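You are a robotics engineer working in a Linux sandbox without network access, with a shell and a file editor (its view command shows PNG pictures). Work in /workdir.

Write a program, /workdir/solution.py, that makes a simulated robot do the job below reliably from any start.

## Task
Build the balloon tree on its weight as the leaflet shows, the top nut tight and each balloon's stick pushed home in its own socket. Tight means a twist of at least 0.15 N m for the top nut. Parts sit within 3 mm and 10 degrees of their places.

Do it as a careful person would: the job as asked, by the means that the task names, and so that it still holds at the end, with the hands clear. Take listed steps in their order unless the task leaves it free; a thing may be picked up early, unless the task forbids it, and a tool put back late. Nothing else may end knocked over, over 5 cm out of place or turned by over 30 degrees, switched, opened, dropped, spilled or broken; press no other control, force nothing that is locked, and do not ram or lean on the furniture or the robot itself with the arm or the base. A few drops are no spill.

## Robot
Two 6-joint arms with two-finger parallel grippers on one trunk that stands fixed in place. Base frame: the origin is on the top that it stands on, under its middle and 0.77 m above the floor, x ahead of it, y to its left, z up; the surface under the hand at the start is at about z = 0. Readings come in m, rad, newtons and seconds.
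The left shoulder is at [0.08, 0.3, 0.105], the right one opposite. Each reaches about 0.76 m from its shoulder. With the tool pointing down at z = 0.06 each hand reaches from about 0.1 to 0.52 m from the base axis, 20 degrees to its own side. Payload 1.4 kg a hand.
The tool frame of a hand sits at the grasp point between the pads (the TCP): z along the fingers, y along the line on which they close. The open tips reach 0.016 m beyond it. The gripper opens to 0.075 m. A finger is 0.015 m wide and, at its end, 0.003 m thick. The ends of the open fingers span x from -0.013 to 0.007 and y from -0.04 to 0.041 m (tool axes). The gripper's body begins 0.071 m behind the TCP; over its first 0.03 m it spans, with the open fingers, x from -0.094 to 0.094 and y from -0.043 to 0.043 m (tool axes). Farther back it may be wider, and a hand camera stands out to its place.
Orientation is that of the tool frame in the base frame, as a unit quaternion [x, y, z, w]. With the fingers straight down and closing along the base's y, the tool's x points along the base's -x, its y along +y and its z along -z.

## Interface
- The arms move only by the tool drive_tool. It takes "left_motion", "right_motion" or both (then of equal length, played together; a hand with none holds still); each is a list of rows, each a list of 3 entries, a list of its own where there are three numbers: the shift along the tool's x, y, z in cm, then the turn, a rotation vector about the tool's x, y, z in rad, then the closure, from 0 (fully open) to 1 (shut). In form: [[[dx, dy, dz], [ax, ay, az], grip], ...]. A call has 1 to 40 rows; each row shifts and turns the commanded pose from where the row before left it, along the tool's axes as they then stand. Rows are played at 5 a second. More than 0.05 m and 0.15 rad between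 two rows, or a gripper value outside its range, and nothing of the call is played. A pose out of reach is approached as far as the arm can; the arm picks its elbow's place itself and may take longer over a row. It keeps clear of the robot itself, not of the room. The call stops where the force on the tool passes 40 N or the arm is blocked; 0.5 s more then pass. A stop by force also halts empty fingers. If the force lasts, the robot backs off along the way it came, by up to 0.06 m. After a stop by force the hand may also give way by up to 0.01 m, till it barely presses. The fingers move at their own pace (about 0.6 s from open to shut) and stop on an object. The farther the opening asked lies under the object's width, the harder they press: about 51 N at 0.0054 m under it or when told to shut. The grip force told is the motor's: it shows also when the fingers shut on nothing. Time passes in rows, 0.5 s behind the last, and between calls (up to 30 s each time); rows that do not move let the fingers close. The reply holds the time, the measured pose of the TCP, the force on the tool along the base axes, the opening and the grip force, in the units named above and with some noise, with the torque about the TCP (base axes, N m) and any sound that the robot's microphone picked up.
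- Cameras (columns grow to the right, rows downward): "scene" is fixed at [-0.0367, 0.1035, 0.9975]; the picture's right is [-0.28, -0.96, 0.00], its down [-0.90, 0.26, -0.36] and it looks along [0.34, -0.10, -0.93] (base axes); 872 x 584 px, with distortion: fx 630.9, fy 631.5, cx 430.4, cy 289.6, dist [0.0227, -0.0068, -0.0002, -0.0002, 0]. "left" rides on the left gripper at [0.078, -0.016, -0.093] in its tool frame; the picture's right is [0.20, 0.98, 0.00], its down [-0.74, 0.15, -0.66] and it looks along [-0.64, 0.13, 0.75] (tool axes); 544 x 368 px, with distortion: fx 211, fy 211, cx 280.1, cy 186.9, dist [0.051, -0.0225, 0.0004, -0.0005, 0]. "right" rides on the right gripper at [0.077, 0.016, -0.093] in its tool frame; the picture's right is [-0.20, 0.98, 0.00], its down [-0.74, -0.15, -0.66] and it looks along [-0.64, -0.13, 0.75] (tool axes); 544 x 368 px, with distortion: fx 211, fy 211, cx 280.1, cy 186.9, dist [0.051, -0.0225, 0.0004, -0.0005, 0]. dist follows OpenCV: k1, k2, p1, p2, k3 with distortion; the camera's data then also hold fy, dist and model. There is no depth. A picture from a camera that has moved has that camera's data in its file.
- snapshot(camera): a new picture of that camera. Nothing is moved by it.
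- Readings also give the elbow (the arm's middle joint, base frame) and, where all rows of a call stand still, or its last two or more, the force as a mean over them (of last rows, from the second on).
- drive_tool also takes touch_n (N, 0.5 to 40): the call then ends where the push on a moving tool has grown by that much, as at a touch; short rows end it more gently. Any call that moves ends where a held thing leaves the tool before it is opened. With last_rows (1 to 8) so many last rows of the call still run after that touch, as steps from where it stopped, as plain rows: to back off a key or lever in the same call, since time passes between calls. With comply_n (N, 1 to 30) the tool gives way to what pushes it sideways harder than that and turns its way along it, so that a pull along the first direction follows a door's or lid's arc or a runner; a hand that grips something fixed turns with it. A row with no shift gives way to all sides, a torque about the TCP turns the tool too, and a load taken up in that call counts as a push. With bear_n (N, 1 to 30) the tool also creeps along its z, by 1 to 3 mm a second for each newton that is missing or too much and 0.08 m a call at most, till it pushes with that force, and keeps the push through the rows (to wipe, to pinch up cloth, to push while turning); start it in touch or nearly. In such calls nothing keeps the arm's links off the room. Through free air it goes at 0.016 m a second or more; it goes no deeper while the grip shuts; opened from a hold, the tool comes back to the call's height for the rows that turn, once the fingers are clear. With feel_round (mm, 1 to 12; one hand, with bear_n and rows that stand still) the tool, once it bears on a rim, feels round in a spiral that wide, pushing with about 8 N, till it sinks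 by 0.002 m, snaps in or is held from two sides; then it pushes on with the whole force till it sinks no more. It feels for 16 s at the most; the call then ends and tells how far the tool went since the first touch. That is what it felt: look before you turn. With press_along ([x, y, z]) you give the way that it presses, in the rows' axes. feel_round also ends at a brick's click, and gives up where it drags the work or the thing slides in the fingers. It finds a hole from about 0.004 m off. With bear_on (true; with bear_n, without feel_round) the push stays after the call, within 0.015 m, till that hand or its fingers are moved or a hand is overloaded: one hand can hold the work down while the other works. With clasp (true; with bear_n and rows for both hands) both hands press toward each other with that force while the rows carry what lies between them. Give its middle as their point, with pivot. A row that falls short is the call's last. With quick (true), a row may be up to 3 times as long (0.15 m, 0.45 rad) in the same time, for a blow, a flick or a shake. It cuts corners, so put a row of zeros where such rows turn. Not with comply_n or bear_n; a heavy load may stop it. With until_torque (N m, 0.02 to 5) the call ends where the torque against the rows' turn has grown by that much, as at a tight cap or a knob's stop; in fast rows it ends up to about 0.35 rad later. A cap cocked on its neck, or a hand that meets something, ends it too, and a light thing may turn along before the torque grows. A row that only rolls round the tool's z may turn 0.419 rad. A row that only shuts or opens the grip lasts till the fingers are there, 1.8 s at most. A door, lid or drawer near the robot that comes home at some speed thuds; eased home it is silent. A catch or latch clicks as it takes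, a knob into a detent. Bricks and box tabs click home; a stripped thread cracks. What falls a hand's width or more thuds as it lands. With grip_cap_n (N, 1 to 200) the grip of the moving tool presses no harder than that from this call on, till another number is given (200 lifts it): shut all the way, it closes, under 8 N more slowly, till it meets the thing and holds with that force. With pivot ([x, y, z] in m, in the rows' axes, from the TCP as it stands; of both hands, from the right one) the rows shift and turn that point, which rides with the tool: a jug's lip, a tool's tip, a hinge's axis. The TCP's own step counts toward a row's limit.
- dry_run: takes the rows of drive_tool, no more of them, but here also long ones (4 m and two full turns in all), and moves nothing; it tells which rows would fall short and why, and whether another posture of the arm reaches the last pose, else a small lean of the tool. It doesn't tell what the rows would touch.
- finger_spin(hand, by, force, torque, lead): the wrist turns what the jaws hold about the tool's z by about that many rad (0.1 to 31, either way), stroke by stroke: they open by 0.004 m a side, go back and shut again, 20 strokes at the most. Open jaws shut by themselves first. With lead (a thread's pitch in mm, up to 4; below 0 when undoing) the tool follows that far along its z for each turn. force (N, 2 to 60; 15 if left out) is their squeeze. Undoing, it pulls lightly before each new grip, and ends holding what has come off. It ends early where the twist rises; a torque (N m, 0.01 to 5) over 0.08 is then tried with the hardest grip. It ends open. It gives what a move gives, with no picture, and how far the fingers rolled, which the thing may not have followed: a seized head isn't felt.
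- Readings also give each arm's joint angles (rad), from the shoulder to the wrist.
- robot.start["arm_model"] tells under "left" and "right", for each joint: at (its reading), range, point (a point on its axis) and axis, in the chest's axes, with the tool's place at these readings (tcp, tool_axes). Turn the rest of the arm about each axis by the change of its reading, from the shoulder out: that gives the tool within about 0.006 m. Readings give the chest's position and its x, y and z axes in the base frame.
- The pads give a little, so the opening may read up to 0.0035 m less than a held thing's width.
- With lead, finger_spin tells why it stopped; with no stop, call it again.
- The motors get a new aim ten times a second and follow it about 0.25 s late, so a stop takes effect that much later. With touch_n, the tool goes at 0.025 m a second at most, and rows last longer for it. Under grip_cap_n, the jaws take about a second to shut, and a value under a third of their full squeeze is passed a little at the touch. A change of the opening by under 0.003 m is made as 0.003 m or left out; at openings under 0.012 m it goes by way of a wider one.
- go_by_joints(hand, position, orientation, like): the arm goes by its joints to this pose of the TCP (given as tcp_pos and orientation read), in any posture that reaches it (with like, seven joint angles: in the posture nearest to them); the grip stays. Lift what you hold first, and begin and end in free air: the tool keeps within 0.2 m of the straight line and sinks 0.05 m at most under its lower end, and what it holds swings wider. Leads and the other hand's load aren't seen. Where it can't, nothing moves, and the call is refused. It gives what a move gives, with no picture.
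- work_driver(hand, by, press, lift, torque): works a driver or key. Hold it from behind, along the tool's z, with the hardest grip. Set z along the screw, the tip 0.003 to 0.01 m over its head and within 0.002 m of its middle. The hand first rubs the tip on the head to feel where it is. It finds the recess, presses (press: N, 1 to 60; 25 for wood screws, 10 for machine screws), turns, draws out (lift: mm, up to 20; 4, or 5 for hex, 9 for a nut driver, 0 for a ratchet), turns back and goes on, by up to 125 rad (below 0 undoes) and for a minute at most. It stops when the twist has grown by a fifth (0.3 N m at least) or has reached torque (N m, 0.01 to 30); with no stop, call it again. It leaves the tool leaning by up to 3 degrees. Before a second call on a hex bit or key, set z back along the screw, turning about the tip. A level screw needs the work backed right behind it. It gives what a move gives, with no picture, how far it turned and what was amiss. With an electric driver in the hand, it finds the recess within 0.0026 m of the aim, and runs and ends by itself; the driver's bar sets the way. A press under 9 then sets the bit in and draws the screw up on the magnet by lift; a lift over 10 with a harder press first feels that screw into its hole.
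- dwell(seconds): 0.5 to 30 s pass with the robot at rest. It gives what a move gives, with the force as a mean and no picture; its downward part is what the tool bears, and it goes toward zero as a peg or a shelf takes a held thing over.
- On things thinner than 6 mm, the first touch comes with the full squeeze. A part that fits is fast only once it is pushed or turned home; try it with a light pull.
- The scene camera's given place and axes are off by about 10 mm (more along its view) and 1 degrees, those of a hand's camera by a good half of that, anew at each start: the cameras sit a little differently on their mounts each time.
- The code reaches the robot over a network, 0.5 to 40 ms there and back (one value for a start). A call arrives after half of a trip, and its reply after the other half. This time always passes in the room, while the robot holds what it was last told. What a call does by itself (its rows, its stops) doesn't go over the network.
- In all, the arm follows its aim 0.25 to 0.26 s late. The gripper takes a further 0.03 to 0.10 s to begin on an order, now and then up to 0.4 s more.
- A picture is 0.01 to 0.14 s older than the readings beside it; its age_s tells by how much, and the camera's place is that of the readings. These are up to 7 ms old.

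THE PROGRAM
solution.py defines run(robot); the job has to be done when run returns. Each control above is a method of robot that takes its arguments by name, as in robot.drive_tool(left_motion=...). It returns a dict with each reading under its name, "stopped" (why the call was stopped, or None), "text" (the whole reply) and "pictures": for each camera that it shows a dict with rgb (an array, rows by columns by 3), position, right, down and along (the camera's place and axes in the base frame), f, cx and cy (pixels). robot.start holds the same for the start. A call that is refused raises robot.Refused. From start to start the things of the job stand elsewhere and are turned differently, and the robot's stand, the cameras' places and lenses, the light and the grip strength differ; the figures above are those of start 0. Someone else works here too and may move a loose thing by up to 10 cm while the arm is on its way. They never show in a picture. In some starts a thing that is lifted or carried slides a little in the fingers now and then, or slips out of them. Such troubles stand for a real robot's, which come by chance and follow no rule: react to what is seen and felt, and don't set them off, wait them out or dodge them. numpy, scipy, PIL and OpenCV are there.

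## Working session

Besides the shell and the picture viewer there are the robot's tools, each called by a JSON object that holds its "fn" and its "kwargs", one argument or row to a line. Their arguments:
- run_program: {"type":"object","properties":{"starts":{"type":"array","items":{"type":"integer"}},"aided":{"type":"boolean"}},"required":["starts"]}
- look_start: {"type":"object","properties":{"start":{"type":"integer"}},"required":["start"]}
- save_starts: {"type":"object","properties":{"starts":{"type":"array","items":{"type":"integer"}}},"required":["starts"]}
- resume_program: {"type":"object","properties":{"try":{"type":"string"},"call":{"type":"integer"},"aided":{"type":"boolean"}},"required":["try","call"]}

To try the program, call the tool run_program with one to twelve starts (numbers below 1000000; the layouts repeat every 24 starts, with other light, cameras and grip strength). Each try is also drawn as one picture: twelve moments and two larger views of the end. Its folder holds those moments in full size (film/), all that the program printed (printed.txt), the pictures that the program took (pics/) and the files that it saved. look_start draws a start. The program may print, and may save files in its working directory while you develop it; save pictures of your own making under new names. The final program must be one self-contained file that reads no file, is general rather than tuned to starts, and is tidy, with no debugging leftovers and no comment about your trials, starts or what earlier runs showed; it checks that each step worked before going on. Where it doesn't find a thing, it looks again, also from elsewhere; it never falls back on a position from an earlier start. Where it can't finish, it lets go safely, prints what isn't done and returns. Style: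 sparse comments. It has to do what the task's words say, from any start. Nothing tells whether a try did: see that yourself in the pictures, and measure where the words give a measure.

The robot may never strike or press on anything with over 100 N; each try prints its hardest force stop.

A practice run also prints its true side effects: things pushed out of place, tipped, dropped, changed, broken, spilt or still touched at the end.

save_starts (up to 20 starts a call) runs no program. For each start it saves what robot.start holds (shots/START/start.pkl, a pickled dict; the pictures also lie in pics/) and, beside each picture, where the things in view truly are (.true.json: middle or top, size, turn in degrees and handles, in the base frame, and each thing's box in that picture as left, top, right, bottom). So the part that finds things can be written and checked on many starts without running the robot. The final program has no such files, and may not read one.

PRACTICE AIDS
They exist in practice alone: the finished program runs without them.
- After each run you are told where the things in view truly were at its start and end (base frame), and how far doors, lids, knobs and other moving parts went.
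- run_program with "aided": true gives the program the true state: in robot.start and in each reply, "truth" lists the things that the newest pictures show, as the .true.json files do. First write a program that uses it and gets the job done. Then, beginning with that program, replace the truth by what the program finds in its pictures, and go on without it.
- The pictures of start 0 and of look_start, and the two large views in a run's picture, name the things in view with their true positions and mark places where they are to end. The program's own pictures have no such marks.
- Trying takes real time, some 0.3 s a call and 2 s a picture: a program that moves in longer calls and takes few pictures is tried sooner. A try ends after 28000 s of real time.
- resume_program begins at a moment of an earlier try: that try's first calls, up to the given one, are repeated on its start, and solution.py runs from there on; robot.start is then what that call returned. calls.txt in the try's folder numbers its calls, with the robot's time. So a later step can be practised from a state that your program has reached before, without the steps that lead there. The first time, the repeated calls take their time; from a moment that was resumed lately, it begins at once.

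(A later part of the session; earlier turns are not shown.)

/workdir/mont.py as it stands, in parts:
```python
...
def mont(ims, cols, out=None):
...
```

{"fn": "run_program", "kwargs": {
  "starts": [200,201,202,203,204,205,206,207,208,209]
}}

```text
start 200: the program ran to its end; ended at 1585 s after 1051 calls; force stops 0; side effects: none; picture: runs/045_start200/film.png
truly, at the start (base frame, m): balloon weight middle [0.247, 0.006, 0.064], turned -15.0 degrees; pegged bow middle [0.229, -0.328, 0.02], turned -70.0 degrees; spacer sleeve middle [0.226, -0.168, 0.03], turned 140.0 degrees; four-socket hub middle [0.382, -0.162, 0.032], turned -87.0 degrees; spacer sleeve middle [0.374, -0.043, 0.012], turned -32.0 degrees; two-socket hub middle [0.316, -0.276, 0.031], turned -142.0 degrees; pink heart balloon middle [0.271, 0.299, 0.073], turned -84.0 degrees; pink heart balloon middle [0.341, 0.158, 0.073], turned -90.0 degrees; teal round balloon middle [0.195, 0.264, 0.076], turned -90.0 degrees; teal round balloon middle [0.485, -0.1, 0.012], turned 1.0 degrees; purple heart balloon middle [0.196, 0.156, 0.073], turned -90.0 degrees; purple heart balloon middle [0.339, 0.266, 0.073], turned -90.0 degrees; gold star balloon middle [0.418, 0.23, 0.034], turned 17.0 degrees; top nut middle [0.229, -0.247, 0.031], turned 6.0 degrees; balloon block middle [0.306, 0.229, 0.011], turned -90.0 degrees; hub board middle [0.309, -0.203, 0.009], turned -87.0 degrees
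truly, at the end (base frame, m): balloon weight middle [0.229, 0.02, 0.064], turned -2.0 degrees; pegged bow middle [0.228, -0.027, 0.042], turned -2.0 degrees; spacer sleeve middle [0.229, 0.02, 0.087], turned 126.0 degrees; four-socket hub middle [0.229, 0.021, 0.072], turned -93.0 degrees; spacer sleeve middle [0.229, 0.02, 0.046], turned 29.0 degrees; two-socket hub middle [0.229, 0.02, 0.111], turned 175.0 degrees; pink heart balloon middle [0.174, -0.029, 0.109], turned -25.0 degrees; pink heart balloon middle [0.279, -0.034, 0.109], turned -161.0 degrees; teal round balloon middle [0.178, 0.078, 0.111], turned -161.0 degrees; teal round balloon middle [0.286, 0.072, 0.111], turned 155.0 degrees; purple heart balloon middle [0.291, 0.017, 0.162], turned 170.0 degrees; purple heart balloon middle [0.167, 0.025, 0.161], turned 17.0 degrees; gold star balloon middle [0.229, 0.018, 0.198], turned -8.0 degrees; top nut middle [0.229, 0.02, 0.134], turned -102.0 degrees; hair roller middle [0.25, -0.754, 0.133], turned 180.0 degrees; hair roller middle [0.3, -0.754, 0.133], turned 180.0 degrees
truly, parts that move: white drawer unit top drawer slides from 0 (shut) to 250 (open) mm: 0 at the start, 0 to 0 on the way, 0 at the end
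Setback: the bow is not where it was
Setback: the bow is not where it was
The balloon tree is built.

start 201: the program ran to its end; ended at 1629 s after 1069 calls; force stops 0; side effects: none; picture: runs/045_start201/film.png
truly, at the start (base frame, m): balloon weight middle [0.278, -0.084, 0.064], turned -9.0 degrees; pegged bow middle [0.23, -0.313, 0.025], turned -90.0 degrees; spacer sleeve middle [0.369, -0.294, 0.03], turned 99.0 degrees; four-socket hub middle [0.38, -0.231, 0.032], turned -90.0 degrees; spacer sleeve middle [0.442, -0.33, 0.012], turned -81.0 degrees; two-socket hub middle [0.294, -0.231, 0.031], turned -90.0 degrees; pink heart balloon middle [0.272, 0.268, 0.073], turned -91.0 degrees; pink heart balloon middle [0.348, 0.124, 0.073], turned -90.0 degrees; teal round balloon middle [0.185, 0.354, 0.012], turned 96.0 degrees; teal round balloon middle [0.446, 0.114, 0.034], turned 76.0 degrees; purple heart balloon middle [0.137, 0.057, 0.011], turned -22.0 degrees; purple heart balloon middle [0.343, 0.233, 0.073], turned -90.0 degrees; gold star balloon middle [0.41, 0.213, 0.034], turned 88.0 degrees; top nut middle [0.325, -0.313, 0.031], turned -22.0 degrees; hub board middle [0.305, -0.268, 0.009], turned -90.0 degrees; balloon block middle [0.31, 0.196, 0.011], turned -90.0 degrees
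truly, at the end (base frame, m): balloon weight middle [0.277, -0.084, 0.064], turned -9.0 degrees; pegged bow middle [0.27, -0.132, 0.042], turned 160.0 degrees; spacer sleeve middle [0.278, -0.085, 0.046], turned 48.0 degrees; four-socket hub middle [0.277, -0.084, 0.072], turned -102.0 degrees; spacer sleeve middle [0.277, -0.084, 0.087], turned -5.0 degrees; two-socket hub middle [0.277, -0.084, 0.111], turned 168.0 degrees; pink heart balloon middle [0.318, -0.146, 0.109], turned -170.0 degrees; pink heart balloon middle [0.216, -0.124, 0.11], turned -16.0 degrees; teal round balloon middle [0.341, -0.043, 0.111], turned 146.0 degrees; teal round balloon middle [0.235, -0.02, 0.111], turned -170.0 degrees; purple heart balloon middle [0.338, -0.098, 0.162], turned -11.0 degrees; purple heart balloon middle [0.217, -0.073, 0.162], turned -13.0 degrees; gold star balloon middle [0.277, -0.084, 0.198], turned -10.0 degrees; top nut middle [0.277, -0.084, 0.134], turned -131.0 degrees; hub board middle [0.308, -0.264, 0.009], turned -90.0 degrees; hair roller middle [0.25, -0.804, 0.133], turned -180.0 degrees
Setback: the sleeve is not where it was
Setback: the weight is not where it was
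Setback: the fingers did not shut on the teal
The balloon tree is built.

start 202: the program ran to its end; ended at 1386 s after 908 calls; force stops 0; side effects: none; picture: runs/045_start202/film.png
truly, at the start (base frame, m): balloon weight middle [0.267, -0.015, 0.064], turned -16.0 degrees; pegged bow middle [0.29, -0.327, 0.02], turned -113.0 degrees; spacer sleeve middle [0.354, -0.354, 0.011], turned -9.0 degrees; four-socket hub middle [0.402, -0.183, 0.032], turned -95.0 degrees; spacer sleeve middle [0.396, -0.075, 0.012], turned -121.0 degrees; two-socket hub middle [0.316, -0.175, 0.031], turned -95.0 degrees; pink heart balloon middle [0.247, 0.294, 0.073], turned -84.0 degrees; pink heart balloon middle [0.328, 0.159, 0.073], turned -84.0 degrees; teal round balloon middle [0.178, 0.25, 0.076], turned -89.0 degrees; teal round balloon middle [0.399, 0.201, 0.076], turned -86.0 degrees; purple heart balloon middle [0.19, 0.143, 0.073], turned -83.0 degrees; purple heart balloon middle [0.321, 0.264, 0.073], turned -95.0 degrees; gold star balloon middle [0.387, 0.308, 0.07], turned -84.0 degrees; top nut middle [0.24, -0.191, 0.031], turned 11.0 degrees; hub board middle [0.324, -0.213, 0.009], turned -95.0 degrees; balloon block middle [0.287, 0.225, 0.011], turned -84.0 degrees
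truly, at the end (base frame, m): balloon weight middle [0.267, -0.015, 0.064], turned -17.0 degrees; pegged bow middle [0.253, -0.06, 0.042], turned 158.0 degrees; spacer sleeve middle [0.267, -0.014, 0.087], turned 89.0 degrees; four-socket hub middle [0.267, -0.014, 0.072], turned -108.0 degrees; two-socket hub middle [0.267, -0.015, 0.111], turned 159.0 degrees; pink heart balloon middle [0.3, -0.08, 0.109], turned -176.0 degrees; pink heart balloon middle [0.201, -0.047, 0.109], turned -3.0 degrees; teal round balloon middle [0.232, 0.054, 0.111], turned -176.0 degrees; teal round balloon middle [0.335, 0.02, 0.111], turned -41.0 degrees; purple heart balloon middle [0.209, 0.006, 0.162], turned -27.0 degrees; purple heart balloon middle [0.325, -0.036, 0.162], turned 158.0 degrees; gold star balloon middle [0.266, -0.017, 0.198], turned -16.0 degrees; top nut middle [0.267, -0.015, 0.134], turned -96.0 degrees; hair roller middle [0.25, -0.754, 0.133], turned 180.0 degrees; hair roller middle [0.3, -0.754, 0.133], turned 180.0 degrees; hair roller middle [0.35, -0.754, 0.133], turned 180.0 degrees
Setback: the nut cannot be turned here
The balloon tree is built.

start 203: the program ran to its end; ended at 1476 s after 979 calls; force stops 0; side effects: none; picture: runs/045_start203/film.png
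truly, at the start (base frame, m): balloon weight middle [0.297, -0.041, 0.064], turned 10.0 degrees; pegged bow middle [0.261, -0.378, 0.02], turned 120.0 degrees; spacer sleeve middle [0.334, -0.327, 0.03], turned 45.0 degrees; four-socket hub middle [0.392, -0.231, 0.032], turned -90.0 degrees; spacer sleeve middle [0.372, -0.166, 0.011], turned -6.0 degrees; two-socket hub middle [0.298, -0.21, 0.031], turned -122.0 degrees; pink heart balloon middle [0.265, 0.268, 0.073], turned -91.0 degrees; pink heart balloon middle [0.335, 0.125, 0.073], turned -91.0 degrees; teal round balloon middle [0.194, 0.233, 0.076], turned -91.0 degrees; teal round balloon middle [0.409, 0.156, 0.076], turned -91.0 degrees; purple heart balloon middle [0.191, 0.126, 0.073], turned -91.0 degrees; purple heart balloon middle [0.337, 0.232, 0.073], turned -91.0 degrees; gold star balloon middle [0.412, 0.261, 0.034], turned 177.0 degrees; top nut middle [0.237, -0.23, 0.035], turned -90.0 degrees; hub board middle [0.317, -0.267, 0.009], turned -90.0 degrees; balloon block middle [0.303, 0.196, 0.011], turned -91.0 degrees
truly, at the end (base frame, m): balloon weight middle [0.244, -0.061, 0.064], turned -12.0 degrees; pegged bow middle [0.234, -0.108, 0.042], turned -13.0 degrees; spacer sleeve middle [0.244, -0.061, 0.046], turned 80.0 degrees; four-socket hub middle [0.244, -0.061, 0.072], turned -101.0 degrees; spacer sleeve middle [0.245, -0.061, 0.087], turned 117.0 degrees; two-socket hub middle [0.244, -0.061, 0.111], turned 163.0 degrees; pink heart balloon middle [0.183, -0.101, 0.109], turned -33.0 degrees; pink heart balloon middle [0.285, -0.122, 0.109], turned -169.0 degrees; teal round balloon middle [0.308, -0.018, 0.111], turned -33.0 degrees; teal round balloon middle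 [0.202, 0.003, 0.111], turned -169.0 degrees; purple heart balloon middle [0.304, -0.079, 0.161], turned 141.0 degrees; purple heart balloon middle [0.185, -0.042, 0.162], turned 157.0 degrees; gold star balloon middle [0.244, -0.061, 0.198], turned 166.0 degrees; top nut middle [0.244, -0.061, 0.134], turned -173.0 degrees; hub board middle [0.317, -0.267, 0.009], turned -90.0 degrees; hair roller middle [0.25, -0.804, 0.133], turned 180.0 degrees
truly, parts that move: sand satin eyeshadow palette lid turns from 0 (shut) to 115 (open) degrees: -0 at the start, -0 to -0 on the way, -0 at the end
Setback: the sleeve is not where it was
The balloon tree is built.

start 204: the program ran to its end; ended at 1756 s after 1176 calls; force stops 0; side effects: none; picture: runs/045_start204/film.png
truly, at the start (base frame, m): balloon weight middle [0.311, -0.032, 0.064], turned -1.0 degrees; pegged bow middle [0.233, -0.28, 0.025], turned -93.0 degrees; spacer sleeve middle [0.346, -0.281, 0.03], turned 26.0 degrees; four-socket hub middle [0.387, -0.205, 0.032], turned -93.0 degrees; spacer sleeve middle [0.427, -0.021, 0.012], turned -157.0 degrees; two-socket hub middle [0.301, -0.201, 0.031], turned -93.0 degrees; pink heart balloon middle [0.272, 0.316, 0.073], turned -91.0 degrees; pink heart balloon middle [0.343, 0.172, 0.073], turned -90.0 degrees; teal round balloon middle [0.152, 0.281, 0.012], turned -21.0 degrees; teal round balloon middle [0.416, 0.204, 0.076], turned -89.0 degrees; purple heart balloon middle [0.212, 0.112, 0.021], turned -74.0 degrees; purple heart balloon middle [0.344, 0.281, 0.073], turned -90.0 degrees; gold star balloon middle [0.417, 0.313, 0.07], turned -10.0 degrees; top nut middle [0.258, -0.213, 0.031], turned -67.0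 degrees; hub board middle [0.311, -0.239, 0.009], turned -93.0 degrees; balloon block middle [0.31, 0.243, 0.011], turned -90.0 degrees
truly, at the end (base frame, m): balloon weight middle [0.305, -0.04, 0.064], turned -27.0 degrees; pegged bow middle [0.282, -0.083, 0.042], turned 166.0 degrees; four-socket hub middle [0.305, -0.04, 0.072], turned -119.0 degrees; spacer sleeve middle [0.304, -0.041, 0.087], turned -73.0 degrees; two-socket hub middle [0.305, -0.04, 0.111], turned -32.0 degrees; pink heart balloon middle [0.325, -0.111, 0.109], turned -7.0 degrees; pink heart balloon middle [0.234, -0.06, 0.109], turned -51.0 degrees; teal round balloon middle [0.378, -0.019, 0.111], turned -51.0 degrees; teal round balloon middle [0.284, 0.034, 0.111], turned 173.0 degrees; purple heart balloon middle [0.356, -0.074, 0.162], turned 150.0 degrees; purple heart balloon middle [0.252, -0.009, 0.162], turned -35.0 degrees; gold star balloon middle [0.302, -0.039, 0.198], turned -23.0 degrees; top nut middle [0.305, -0.04, 0.134], turned 161.0 degrees; hair roller middle [0.25, -0.754, 0.133], turned -180.0 degrees; hair roller middle [0.3, -0.754, 0.133], turned -180.0 degrees; hair roller middle [0.35, -0.754, 0.133], turned -180.0 degrees
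Setback: the right arm was held up
Setback: the teal is not where it was
Setback: the pink is not where it was
Setback: the pink is not in the fingers as it was
Setback: something is between the left fingers
Setback: something is between the left fingers
Setback: something is between the left fingers
Setback: the pink is not where it was
The balloon tree is built.

start 205: the program ran to its end; ended at 1738 s after 1165 calls; force stops 0; side effects: none; picture: runs/045_start205/film.png
truly, at the start (base frame, m): balloon weight middle [0.362, -0.001, 0.064], turned -37.0 degrees; pegged bow middle [0.23, -0.263, 0.025], turned -90.0 degrees; spacer sleeve middle [0.22, -0.322, 0.012], turned -40.0 degrees; four-socket hub middle [0.38, -0.181, 0.032], turned -90.0 degrees; spacer sleeve middle [0.475, -0.264, 0.012], turned 161.0 degrees; two-socket hub middle [0.262, -0.163, 0.031], turned 70.0 degrees; pink heart balloon middle [0.272, 0.319, 0.073], turned -90.0 degrees; pink heart balloon middle [0.344, 0.176, 0.073], turned -90.0 degrees; teal round balloon middle [0.154, 0.299, 0.012], turned 23.0 degrees; teal round balloon middle [0.416, 0.208, 0.076], turned -89.0 degrees; purple heart balloon middle [0.2, 0.175, 0.073], turned -90.0 degrees; purple heart balloon middle [0.348, 0.282, 0.073], turned -93.0 degrees; gold star balloon middle [0.412, 0.3, 0.034], turned 77.0 degrees; top nut middle [0.295, -0.33, 0.013], turned -77.0 degrees; balloon block middle [0.31, 0.246, 0.011], turned -90.0 degrees; hub board middle [0.305, -0.218, 0.009], turned -90.0 degrees
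truly, at the end (base frame, m): balloon weight middle [0.288, 0.019, 0.064], turned -15.0 degrees; pegged bow middle [0.276, -0.027, 0.042], turned -72.0 degrees; spacer sleeve middle [0.289, 0.019, 0.087], turned -40.0 degrees; four-socket hub middle [0.289, 0.019, 0.072], turned -107.0 degrees; two-socket hub middle [0.288, 0.019, 0.111], turned 161.0 degrees; pink heart balloon middle [0.324, -0.046, 0.109], turned 149.0 degrees; pink heart balloon middle [0.224, -0.016, 0.109], turned -38.0 degrees; teal round balloon middle [0.356, 0.056, 0.111], turned 143.0 degrees; teal round balloon middle [0.252, 0.087, 0.111], turned -175.0 degrees; purple heart balloon middle [0.23, 0.04, 0.161], turned -11.0 degrees; purple heart balloon middle [0.348, -0.001, 0.161], turned 141.0 degrees; gold star balloon middle [0.287, 0.016, 0.198], turned 166.0 degrees; top nut middle [0.288, 0.019, 0.134], turned -13.0 degrees; hair roller middle [0.25, -0.754, 0.133], turned -180.0 degrees; hair roller middle [0.3, -0.754, 0.133], turned -180.0 degrees; hair roller middle [0.35, -0.754, 0.133], turned -180.0 degrees
Setback: the fingers did not shut on the purple
Setback: the fingers did not shut on the teal
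The balloon tree is built.

start 206: the program ran to its end; ended at 1461 s after 978 calls; force stops 0; side effects: none; picture: runs/045_start206/film.png
truly, at the start (base frame, m): balloon weight middle [0.256, -0.021, 0.064], turned 106.0 degrees; pegged bow middle [0.255, -0.328, 0.02], turned 36.0 degrees; spacer sleeve middle [0.305, -0.263, 0.03], turned -90.0 degrees; four-socket hub middle [0.38, -0.181, 0.032], turned -90.0 degrees; spacer sleeve middle [0.391, -0.118, 0.012], turned -7.0 degrees; two-socket hub middle [0.294, -0.181, 0.031], turned -90.0 degrees; pink heart balloon middle [0.271, 0.317, 0.073], turned -91.0 degrees; pink heart balloon middle [0.343, 0.174, 0.073], turned -90.0 degrees; teal round balloon middle [0.182, 0.66, 0.014], turned 11.0 degrees; teal round balloon middle [0.425, -0.055, 0.012], turned -167.0 degrees; purple heart balloon middle [0.2, 0.176, 0.073], turned -90.0 degrees; purple heart balloon middle [0.343, 0.283, 0.073], turned -90.0 degrees; gold star balloon middle [0.42, 0.318, 0.07], turned -87.0 degrees; top nut middle [0.225, -0.181, 0.035], turned -90.0 degrees; balloon block middle [0.31, 0.246, 0.011], turned -90.0 degrees; hub board middle [0.305, -0.218, 0.009], turned -90.0 degrees
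truly, at the end (base frame, m): balloon weight middle [0.222, 0.038, 0.064], turned 2.0 degrees; pegged bow middle [0.223, -0.01, 0.042], turned 113.0 degrees; spacer sleeve middle [0.222, 0.038, 0.046], turned 53.0 degrees; four-socket hub middle [0.222, 0.038, 0.072], turned -89.0 degrees; spacer sleeve middle [0.222, 0.038, 0.087], turned 75.0 degrees; two-socket hub middle [0.222, 0.038, 0.111], turned 180.0 degrees; pink heart balloon middle [0.275, -0.013, 0.109], turned -157.0 degrees; pink heart balloon middle [0.17, -0.014, 0.109], turned -21.0 degrees; teal round balloon middle [0.275, 0.093, 0.111], turned 159.0 degrees; teal round balloon middle [0.167, 0.091, 0.112], turned -172.0 degrees; purple heart balloon middle [0.284, 0.035, 0.161], turned 12.0 degrees; purple heart balloon middle [0.16, 0.037, 0.162], turned 0.0 degrees; gold star balloon middle [0.223, 0.036, 0.198], turned -176.0 degrees; top nut middle [0.222, 0.038, 0.134], turned -76.0 degrees; hair roller middle [0.25, -0.754, 0.133], turned -180.0 degrees; hair roller middle [0.3, -0.754, 0.133], turned -180.0 degrees
truly, parts that move: sand satin eyeshadow palette lid turns from 0 (shut) to 115 (open) degrees: -0 at the start, -0 to -0 on the way, -0 at the end; white drawer unit top drawer slides from 0 (shut) to 250 (open) mm: 0 at the start, 0 to 0 on the way, 0 at the end; wide acrylic chest top left drawer slides from 0 (shut) to 107 (open) mm: -0 at the start, -0 to -0 on the way, -0 at the end
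The balloon tree is built.

start 207: the program ran to its end; ended at 1526 s after 1019 calls; force stops 0; side effects: none; picture: runs/045_start207/film.png
truly, at the start (base frame, m): balloon weight middle [0.317, -0.02, 0.064], turned -1.0 degrees; pegged bow middle [0.24, -0.28, 0.025], turned -93.0 degrees; spacer sleeve middle [0.346, -0.29, 0.03], turned -82.0 degrees; four-socket hub middle [0.393, -0.205, 0.032], turned -93.0 degrees; spacer sleeve middle [0.411, -0.051, 0.012], turned -173.0 degrees; two-socket hub middle [0.316, -0.221, 0.031], turned -126.0 degrees; pink heart balloon middle [0.272, 0.318, 0.073], turned -91.0 degrees; pink heart balloon middle [0.344, 0.176, 0.073], turned -90.0 degrees; teal round balloon middle [0.199, 0.283, 0.076], turned -90.0 degrees; teal round balloon middle [0.416, 0.21, 0.076], turned -88.0 degrees; purple heart balloon middle [0.13, 0.048, 0.02], turned -56.0 degrees; purple heart balloon middle [0.344, 0.284, 0.073], turned -90.0 degrees; gold star balloon middle [0.365, 0.316, 0.034], turned 53.0 degrees; top nut middle [0.327, -0.341, 0.013], turned -109.0 degrees; hub board middle [0.317, -0.239, 0.009], turned -93.0 degrees; balloon block middle [0.31, 0.246, 0.011], turned -90.0 degrees
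truly, at the end (base frame, m): balloon weight middle [0.285, -0.02, 0.064], turned 1.0 degrees; pegged bow middle [0.285, -0.068, 0.042], turned -115.0 degrees; spacer sleeve middle [0.285, -0.02, 0.046], turned 68.0 degrees; four-socket hub middle [0.285, -0.02, 0.072], turned -88.0 degrees; spacer sleeve middle [0.284, -0.02, 0.087], turned 77.0 degrees; two-socket hub middle [0.285, -0.021, 0.111], turned 178.0 degrees; pink heart balloon middle [0.234, -0.074, 0.109], turned -20.0 degrees; pink heart balloon middle [0.338, -0.071, 0.109], turned -156.0 degrees; teal round balloon middle [0.337, 0.036, 0.111], turned 160.0 degrees; teal round balloon middle [0.229, 0.032, 0.111], turned -156.0 degrees; purple heart balloon middle [0.347, -0.024, 0.161], turned 12.0 degrees; purple heart balloon middle [0.222, -0.019, 0.161], turned 20.0 degrees; gold star balloon middle [0.284, -0.021, 0.198], turned 1.0 degrees; top nut middle [0.285, -0.02, 0.134], turned -179.0 degrees; hair roller middle [0.25, -0.754, 0.133], turned -180.0 degrees; hair roller middle [0.3, -0.754, 0.133], turned -180.0 degrees
Setback: the right arm was held up
Setback: the right arm was held up
The balloon tree is built.

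start 208: the program ran to its end; ended at 1868 s after 1213 calls; force stops 0; side effects: none; picture: runs/045_start208/film.png
truly, at the start (base frame, m): balloon weight middle [0.32, -0.019, 0.064], turned -179.0 degrees; pegged bow middle [0.229, -0.301, 0.025], turned -88.0 degrees; spacer sleeve middle [0.275, -0.352, 0.012], turned 127.0 degrees; four-socket hub middle [0.375, -0.213, 0.032], turned -88.0 degrees; spacer sleeve middle [0.433, -0.323, 0.012], turned 11.0 degrees; two-socket hub middle [0.289, -0.216, 0.031], turned -88.0 degrees; pink heart balloon middle [0.27, 0.276, 0.073], turned -79.0 degrees; pink heart balloon middle [0.361, 0.146, 0.073], turned -79.0 degrees; teal round balloon middle [0.43, 0.193, 0.076], turned -76.0 degrees; purple heart balloon middle [0.131, 0.097, 0.011], turned -63.0 degrees; purple heart balloon middle [0.346, 0.254, 0.073], turned -83.0 degrees; gold star balloon middle [0.409, 0.297, 0.07], turned -69.0 degrees; top nut middle [0.22, -0.219, 0.035], turned -88.0 degrees; hub board middle [0.302, -0.253, 0.009], turned -88.0 degrees; balloon block middle [0.316, 0.21, 0.011], turned -80.0 degrees; balloon tree leaflet middle [0.614, -0.067, 0.133], turned -83.0 degrees
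truly, at the end (base frame, m): balloon weight middle [0.289, -0.075, 0.064], turned -178.0 degrees; pegged bow middle [0.288, -0.027, 0.042], turned -30.0 degrees; spacer sleeve middle [0.289, -0.074, 0.046], turned 123.0 degrees; four-socket hub middle [0.289, -0.074, 0.072], turned -90.0 degrees; spacer sleeve middle [0.289, -0.075, 0.087], turned 55.0 degrees; two-socket hub middle [0.289, -0.074, 0.111], turned 179.0 degrees; pink heart balloon middle [0.237, -0.022, 0.109], turned -158.0 degrees; pink heart balloon middle [0.342, -0.022, 0.109], turned -22.0 degrees; teal round balloon middle [0.235, -0.128, 0.111], turned -22.0 degrees; teal round balloon middle [0.344, -0.128, 0.111], turned 22.0 degrees; purple heart balloon middle [0.351, -0.075, 0.162], turned 0.0 degrees; purple heart balloon middle [0.227, -0.073, 0.161], turned 21.0 degrees; gold star balloon middle [0.292, -0.074, 0.198], turned 2.0 degrees; top nut middle [0.289, -0.075, 0.134], turned -97.0 degrees; hair roller middle [0.25, -0.754, 0.133], turned -180.0 degrees; hair roller middle [0.3, -0.754, 0.133], turned -180.0 degrees
truly, parts that move: white drawer unit middle drawer slides from 0 (shut) to 250 (open) mm: -0 at the start, -0 to -0 on the way, -0 at the end; cocoa matte eyeshadow palette lid turns from 0 (shut) to 115 (open) degrees: -0 at the start, -0 to -0 on the way, -0 at the end
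Setback: the sleeve is not in the fingers as it was
Setback: the hub4 is not where it was
Setback: the sleeve is not where it was
Setback: the teal is not in the fingers as it was
Setback: the teal is not where it was
The balloon tree is built.

start 209: the program ran to its end; ended at 1606 s after 1107 calls; force stops 0; side effects: none; picture: runs/045_start209/film.png
truly, at the start (base frame, m): balloon weight middle [0.312, 0.009, 0.064], turned -91.0 degrees; pegged bow middle [0.333, -0.323, 0.017], turned -6.0 degrees; spacer sleeve middle [0.294, -0.174, 0.03], turned -9.0 degrees; four-socket hub middle [0.38, -0.181, 0.032], turned -90.0 degrees; spacer sleeve middle [0.44, -0.125, 0.012], turned -157.0 degrees; two-socket hub middle [0.211, -0.339, 0.014], turned 151.0 degrees; pink heart balloon middle [0.269, 0.309, 0.073], turned -90.0 degrees; pink heart balloon middle [0.342, 0.167, 0.073], turned -90.0 degrees; teal round balloon middle [0.198, 0.273, 0.076], turned -90.0 degrees; teal round balloon middle [0.492, -0.059, 0.014], turned 6.0 degrees; purple heart balloon middle [0.198, 0.166, 0.073], turned -90.0 degrees; purple heart balloon middle [0.341, 0.275, 0.073], turned -90.0 degrees; gold star balloon middle [0.417, 0.31, 0.07], turned -89.0 degrees; top nut middle [0.285, -0.224, 0.031], turned 86.0 degrees; balloon block middle [0.308, 0.237, 0.011], turned -90.0 degrees; hub board middle [0.305, -0.218, 0.009], turned -90.0 degrees
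truly, at the end (base frame, m): balloon weight middle [0.19, -0.039, 0.064], turned -2.0 degrees; pegged bow middle [0.189, -0.087, 0.042], turned -27.0 degrees; four-socket hub middle [0.191, -0.039, 0.072], turned -93.0 degrees; spacer sleeve middle [0.19, -0.039, 0.087], turned -91.0 degrees; two-socket hub middle [0.19, -0.039, 0.111], turned -6.0 degrees; pink heart balloon middle [0.24, -0.094, 0.109], turned -162.0 degrees; pink heart balloon middle [0.135, -0.088, 0.109], turned -25.0 degrees; teal round balloon middle [0.14, 0.019, 0.111], turned -162.0 degrees; teal round balloon middle [0.248, 0.012, 0.111], turned -25.0 degrees; purple heart balloon middle [0.252, -0.046, 0.162], turned -3.0 degrees; purple heart balloon middle [0.129, -0.033, 0.162], turned 0.0 degrees; gold star balloon middle [0.19, -0.038, 0.198], turned -1.0 degrees; top nut middle [0.19, -0.039, 0.134], turned 100.0 degrees; hair roller middle [0.25, -0.754, 0.133], turned -180.0 degrees; hair roller middle [0.3, -0.754, 0.133], turned -180.0 degrees; hair roller middle [0.35, -0.754, 0.133], turned -180.0 degrees
truly, parts that move: white drawer unit top drawer slides from 0 (shut) to 250 (open) mm: 0 at the start, 0 to 0 on the way, 0 at the end
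The balloon tree is built.
```

View /workdir/runs/045_start208/film.png

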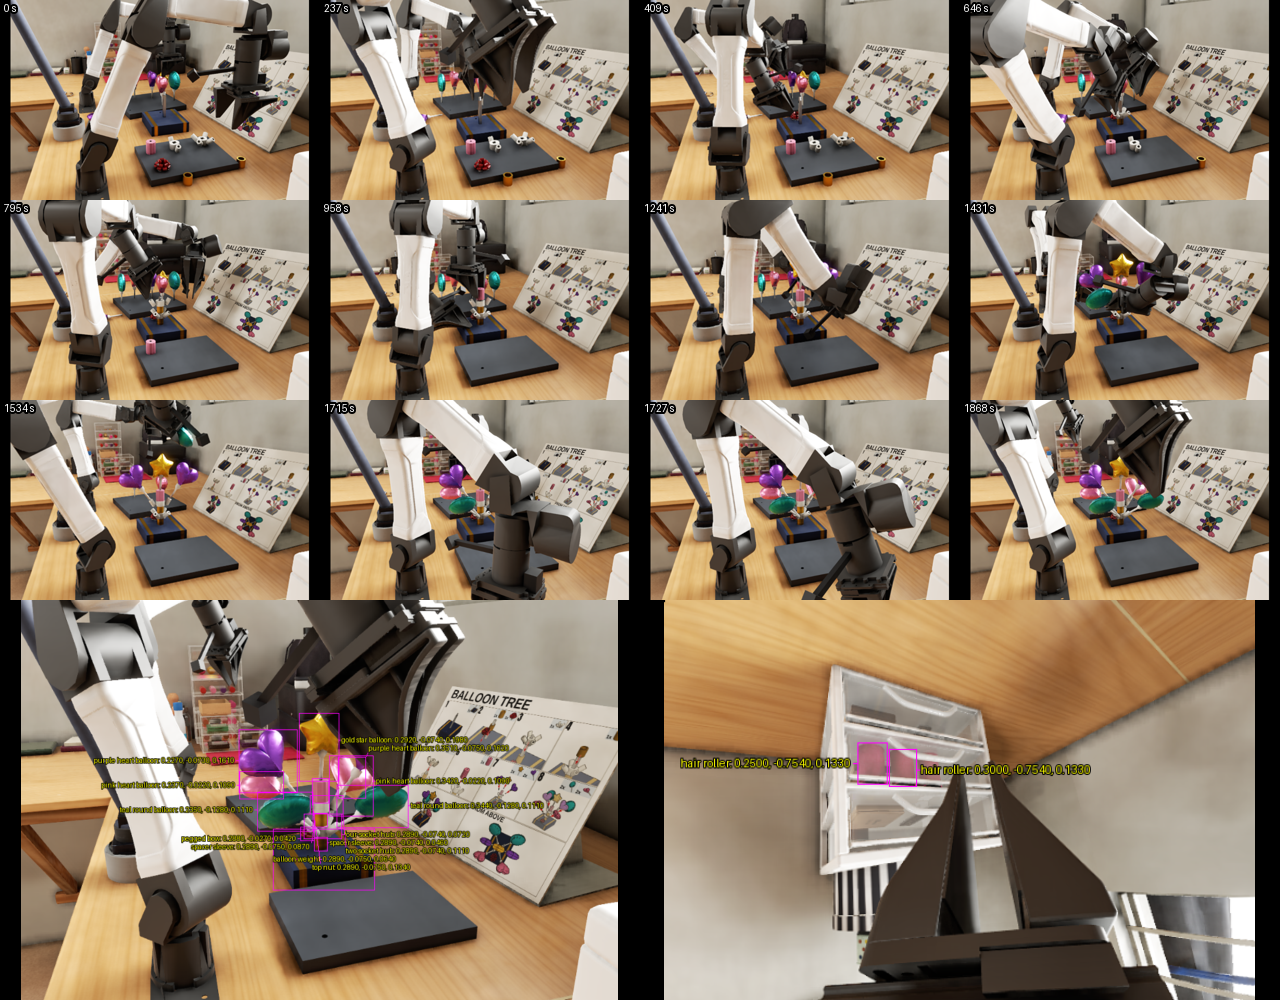

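```bash
cd /workdir && ls runs/045_start208 runs/045_start208/film | head -40 && cat t109.py | head -30; cat truth.py | head -30
```

```text
runs/045_start208:
calls.txt
film
film.png
pics
printed.txt
solution.py

runs/045_start208/film:
00_0s.png
01_237s.png
02_409s.png
03_646s.png
04_795s.png
05_958s.png
06_1241s.png
07_1431s.png
08_1534s.png
09_1715s.png
10_1727s.png
11_1868s.png
import re,glob,sys
for d in sorted(d for p in sys.argv[1:] for d in glob.glob('runs/%s_start*'%p)):
    L=open(d+'/log.txt').read()
    ms=list(re.finditer(r'\nput \w+ <star> #',L))
    if not ms: continue
    i=ms[-1].start(); pre=L[:i]; s=L[i:]; s=s[:s.index('== ck')]
    g=re.findall(r'-> \(<star> star (\w+) (\S+)',pre)[-1]
    m=re.findall(r'slide_home.*True rel(\[.*?\]) gap(\S+) F(\[.*?\])',s); t=re.search(r'off (\[.*?\]) TRUE weight \[(.*?)\].*star \[(.*?)\] y\S+ t(\d)',s)
    if m and t:
        w=eval(t.group(2)); st=eval(t.group(3))
        print(d[5:].replace('_start','/'),g[0][0],g[1][5:],' '.join(m[-1][0].split()),m[-1][1],' '.join(m[-1][2].split()),'| after',' '.join(t.group(1).strip('[]').split()[3:5]),'| true',st[0]-w[0],st[1]-w[1],'t'+t.group(4))
import json,pickle
def truth(s):
    T={}
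    for c in ['scene','left','right']:
        for t in json.load(open(f'/workdir/shots/{s}/pics/000_{c}.true.json'))['things']:
            T[(t['name'],tuple(t['centre']))]=t
    return [T[k] for k in sorted(T)]
```

```bash
cd /workdir && cat runs/045_start208/printed.txt; head -5 runs/045_start208/calls.txt | cut -c1-200; ls runs/045_start208/pics | wc -l; ls runs/045_start208/pics | tail -5
cat > ends045.txt <<'E'
200 W 229 20 -2|bow 228 -27 42|sl 229 20 87|h4 229 21 72 -93|sl 229 20 46|h2 229 20 111 175|pink 174 -29 109 -25|pink 279 -34 109 -161|teal 178 78 111 -161|teal 286 72 111 155|purple 291 17 162 170|purple 167 25 161 17|star 229 18 198 -8|nut 229 20 134
201 W 277 -84 -9|bow 270 -132 42|sl 278 -85 46|h4 277 -84 72 -102|sl 277 -84 87|h2 277 -84 111 168|pink 318 -146 109 -170|pink 216 -124 110 -16|teal 341 -43 111 146|teal 235 -20 111 -170|purple 338 -98 162 -11|purple 217 -73 162 -13|star 277 -84 198 -10|nut 277 -84 134
202 W 267 -15 -17|bow 253 -60 42|sl 267 -14 87|h4 267 -14 72 -108|h2 267 -15 111 159|pink 300 -80 109 -176|pink 201 -47 109 -3|teal 232 54 111 -176|teal 335 20 111 -41|purple 209 6 162 -27|purple 325 -36 162 158|star 266 -17 198 -16|nut 267 -15 134
203 W 244 -61 -12|bow 234 -108 42|sl 244 -61 46|h4 244 -61 72 -101|sl 245 -61 87|h2 244 -61 111 163|pink 183 -101 109 -33|pink 285 -122 109 -169|teal 308 -18 111 -33|teal 202 3 111 -169|purple 304 -79 161 141|purple 185 -42 162 157|star 244 -61 198 166|nut 244 -61 134
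204 W 305 -40 -27|bow 282 -83 42|h4 305 -40 72 -119|sl 304 -41 87|h2 305 -40 111 -32|pink 325 -111 109 -7|pink 234 -60 109 -51|teal 378 -19 111 -51|teal 284 34 111 173|purple 356 -74 162 150|purple 252 -9 162 -35|star 302 -39 198 -23|nut 305 -40 134
205 W 288 19 -15|bow 276 -27 42|sl 289 19 87|h4 289 19 72 -107|h2 288 19 111 161|pink 324 -46 109 149|pink 224 -16 109 -38|teal 356 56 111 143|teal 252 87 111 -175|purple 230 40 161 -11|purple 348 -1 161 141|star 287 16 198 166|nut 288 19 134
206 W 222 38 2|bow 223 -10 42|sl 222 38 46|h4 222 38 72 -89|sl 222 38 87|h2 222 38 111 180|pink 275 -13 109 -157|pink 170 -14 109 -21|teal 275 93 111 159|teal 167 91 112 -172|purple 284 35 161 12|purple 160 37 162 0|star 223 36 198 -176|nut 222 38 134
207 W 285 -20 1|bow 285 -68 42|sl 285 -20 46|h4 285 -20 72 -88|sl 284 -20 87|h2 285 -21 111 178|pink 234 -74 109 -20|pink 338 -71 109 -156|teal 337 36 111 160|teal 229 32 111 -156|purple 347 -24 161 12|purple 222 -19 161 20|star 284 -21 198 1|nut 285 -20 134
208 W 289 -75 -178|bow 288 -27 42|sl 289 -74 46|h4 289 -74 72 -90|sl 289 -75 87|h2 289 -74 111 179|pink 237 -22 109 -158|pink 342 -22 109 -22|teal 235 -128 111 -22|teal 344 -128 111 22|purple 351 -75 162 0|purple 227 -73 161 21|star 292 -74 198 2|nut 289 -75 134
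209 W 190 -39 -2|bow 189 -87 42|h4 191 -39 72 -93|sl 190 -39 87|h2 190 -39 111 -6|pink 240 -94 109 -162|pink 135 -88 109 -25|teal 140 19 111 -162|teal 248 12 111 -25|purple 252 -46 162 -3|purple 129 -33 162 0|star 190 -38 198 -1|nut 190 -39 134
E
cat > ends.py <<'E'
import sys,numpy as np
for l in open(sys.argv[1]):
    p=l.strip().split('|'); s,_,x,y,a=p[0].split(); x,y,a=float(x),float(y),float(a); c,n=np.cos(np.radians(a)),np.sin(np.radians(a)); out=[]
    for q in p[1:]:
        k,*v=q.split(); v=list(map(float,v)); dx,dy=v[0]-x,v[1]-y; u,w=c*dx+n*dy,-n*dx+c*dy
        if k in('h4','h2'): per=90 if k=='h4' else 180; out.append('%s %+d'%(k,(v[3]-a+per/2)%per-per/2))
        elif k in('pink','teal','purple'): out.append('%s r%.0f a%.0f z%d y%d'%(k[:2],np.hypot(u,w),np.degrees(np.arctan2(w,u)),v[2],(v[3]-a+90)%180-90))
        elif k in('star','bow'): out.append('%s %.0f,%.0f'%(k,u,w))
    print(s,' | '.join(out))
E
python ends.py ends045.txt
```

```text
Setback: the sleeve is not in the fingers as it was
Setback: the hub4 is not where it was
Setback: the sleeve is not where it was
Setback: the teal is not in the fingers as it was
Setback: the teal is not where it was
The balloon tree is built.
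1 3.8 s drive_tool
2 7.5 s drive_tool
3 7.5 s snapshot
4 11.5 s drive_tool
5 11.5 s snapshot
822
988_right.png
996_left.json
996_left.png
997_right.json
997_right.png
200 bow 1,-47 | h4 -1 | h2 -3 | pi r74 a-136 z109 y-23 | pi r74 a-45 z109 y21 | te r77 a133 z111 y21 | te r77 a44 z111 y-23 | pu r62 a-1 z162 y-8 | pu r62 a177 z161 y19 | star 0,-2
201 bow 1,-49 | h4 -3 | h2 -3 | pi r74 a-48 z109 y19 | pi r73 a-138 z110 y-7 | te r76 a42 z111 y-25 | te r77 a132 z111 y19 | pu r63 a-4 z162 y-2 | pu r61 a179 z162 y-4 | star 0,0
202 bow -0,-47 | h4 -1 | h2 -4 | pi r73 a-46 z109 y21 | pi r73 a-137 z109 y14 | te r77 a134 z111 y21 | te r76 a44 z111 y-24 | pu r62 a177 z162 y-10 | pu r62 a-3 z162 y-5 | star -0,-2
203 bow -0,-48 | h4 +1 | h2 -5 | pi r73 a-135 z109 y-21 | pi r73 a-44 z109 y23 | te r77 a46 z111 y-21 | te r77 a135 z111 y23 | pu r63 a-5 z161 y-27 | pu r62 a174 z162 y-11 | star 0,0
204 bow -1,-49 | h4 -2 | h2 -5 | pi r74 a-47 z109 y20 | pi r74 a-137 z109 y-24 | te r76 a43 z111 y-24 | te r77 a133 z111 y20 | pu r61 a-7 z162 y-3 | pu r61 a177 z162 y-8 | star -3,-0
205 bow 0,-48 | h4 -2 | h2 -4 | pi r74 a-46 z109 y-16 | pi r73 a-136 z109 y-23 | te r77 a44 z111 y-22 | te r77 a133 z111 y20 | pu r62 a175 z161 y4 | pu r63 a-3 z161 y-24 | star -0,-3
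206 bow -1,-48 | h4 -1 | h2 -2 | pi r74 a-46 z109 y21 | pi r74 a-137 z109 y-23 | te r76 a44 z111 y-23 | te r76 a134 z112 y6 | pu r62 a-5 z161 y10 | pu r62 a179 z162 y-2 | star 1,-2
207 bow -1,-48 | h4 +1 | h2 -3 | pi r74 a-134 z109 y-21 | pi r74 a-45 z109 y23 | te r76 a46 z111 y-21 | te r76 a136 z111 y23 | pu r62 a-5 z161 y11 | pu r63 a178 z161 y19 | star -1,-1
208 bow -1,-48 | h4 -2 | h2 -3 | pi r74 a-48 z109 y20 | pi r75 a-137 z109 y-24 | te r76 a42 z111 y-24 | te r76 a134 z111 y20 | pu r62 a178 z162 y-2 | pu r62 a-4 z161 y19 | star -3,-1
209 bow 1,-48 | h4 -1 | h2 -4 | pi r74 a-46 z109 y20 | pi r74 a-136 z109 y-23 | te r77 a133 z111 y20 | te r77 a43 z111 y-23 | pu r62 a-4 z162 y-1 | pu r61 a176 z162 y2 | star -0,1
```

```bash
cd /workdir && for s in 204 207; do echo == $s; grep -v "s drive_tool$\|s snapshot$\|s go_by_joints$" runs/045_start$s/calls.txt | head -20; grep -n go_by_joints runs/045_start$s/calls.txt | cut -d: -f2 | cut -d' ' -f1,2 | tr '\n' ';'; echo; done; cat vw.py; cat runs/045_start207/pics/$(ls runs/045_start207/pics | grep json | sed -n 50p) | head -c 700
```

```text
== 204
105 206.5;172 305.9;216 360.9;263 429.6;312 490.4;358 556.4;364 559.9;365 560.6;367 562.2;368 563.0;410 618.8;431 660.7;437 677.2;444 694.7;451 712.4;453 719.5;458 730.1;465 747.5;471 764.5;473 771.6;478 782.2;487 801.5;496 820.7;524 853.7;535 870.9;598 954.2;650 1016.1;695 1083.5;713 1119.5;714 1120.2;764 1187.8;784 1214.3;814 1254.4;825 1269.4;826 1270.1;861 1323.3;862 1324.0;870 1337.1;876 1343.0;877 1343.7;884 1347.0;885 1347.7;892 1351.3;893 1352.1;939 1419.0;979 1472.9;988 1487.1;989 1487.8;1056 1578.3;1092 1623.3;1111 1651.1;1131 1675.7;1160 1723.9;
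== 207
62 132.2;77 161.0;78 161.7;80 164.4;81 165.1;87 167.7;88 168.4;90 170.2;91 171.0;148 258.0;199 315.0;249 382.9;296 443.4;347 514.2;397 577.0;419 620.3;421 627.4;426 637.9;428 645.0;433 655.5;439 672.4;441 679.5;446 690.2;448 697.3;453 707.7;459 724.7;465 741.5;475 761.1;477 768.2;485 780.9;487 788.0;495 800.7;497 807.8;506 817.4;567 916.0;604 966.5;634 1009.2;665 1055.9;695 1096.0;722 1127.1;775 1208.8;821 1268.3;861 1322.9;878 1350.2;917 1396.8;956 1440.6;970 1456.0;1002 1499.3;
import sys,cv2; from mont import mont
run=sys.argv[1]; ims=[cv2.imread('runs/%s/look_%s.jpg'%(run,k)) for k in sys.argv[2:]]
n=len(ims); s=.72 if n<=4 else .48
mont([cv2.resize(i,None,fx=s,fy=s,interpolation=cv2.INTER_AREA) for i in ims],2 if n<=4 else 3,'v/a.png')
{"position": [0.0223, 0.0575, 0.1535], "right": [0.2234, 0.8213, -0.5249], "down": [0.2426, 0.4748, 0.846], "along": [0.944, -0.3163, -0.0932], "f": 211.0, "cx": 280.1, "cy": 186.9, "fy": 211.0, "dist": [0.051, -0.0225, 0.0004, -0.0005, 0], "model": "radial", "age_s": 0.018}
```

View /workdir/runs/045_start204/film.png

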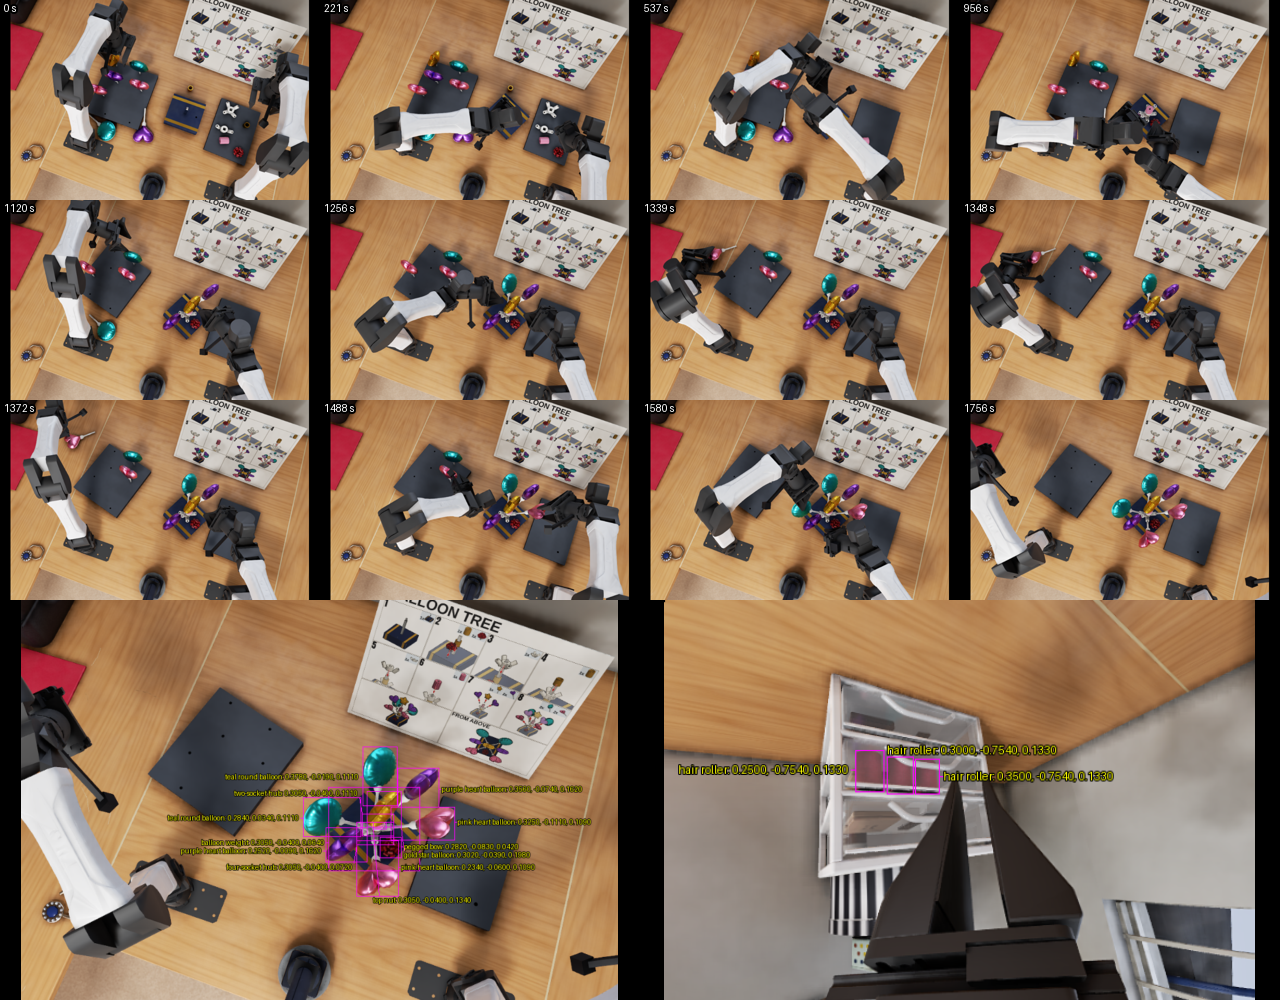

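```bash
cd /workdir && cat > pv.py <<'E'
import sys,cv2,glob,os,numpy as np; from mont import mont
run,a,b=sys.argv[1],int(sys.argv[2]),int(sys.argv[3]); cams=sys.argv[4] if len(sys.argv)>4 else 'lrs'
T={int(l.split()[0]):l.split()[1] for l in open('runs/%s/calls.txt'%run)}
fs=sorted((int(os.path.basename(f).split('_')[0]),f) for f in glob.glob('runs/%s/pics/*.png'%run))
fs=[(n,f) for n,f in fs if a<=n<=b and os.path.basename(f).split('_')[1][0] in cams]
print([n for n,f in fs]); step=int(np.ceil(len(fs)/20)); ims=[]
for n,f in fs[::step]:
    i=cv2.imread(f); c=os.path.basename(f).split('_')[1][0]
    if c!='s': i=i[::-1,::-1]
    i=cv2.resize(np.ascontiguousarray(i),(390,262),interpolation=cv2.INTER_AREA); cv2.putText(i,'%d%s %ss'%(n,c,T.get(n)),(4,18),0,.6,(0,255,255),2); ims.append(i)
mont(ims,4,'v/a.png')
E
python pv.py 045_start204 812 900
```

```text
[812, 815, 818, 819, 820, 821, 823, 824, 832, 833, 838, 840, 841, 846, 847, 856, 857, 862, 863, 864, 865, 866, 867, 870, 873, 874, 875, 876, 880, 882, 883, 885, 887, 888, 889, 892, 894]
```

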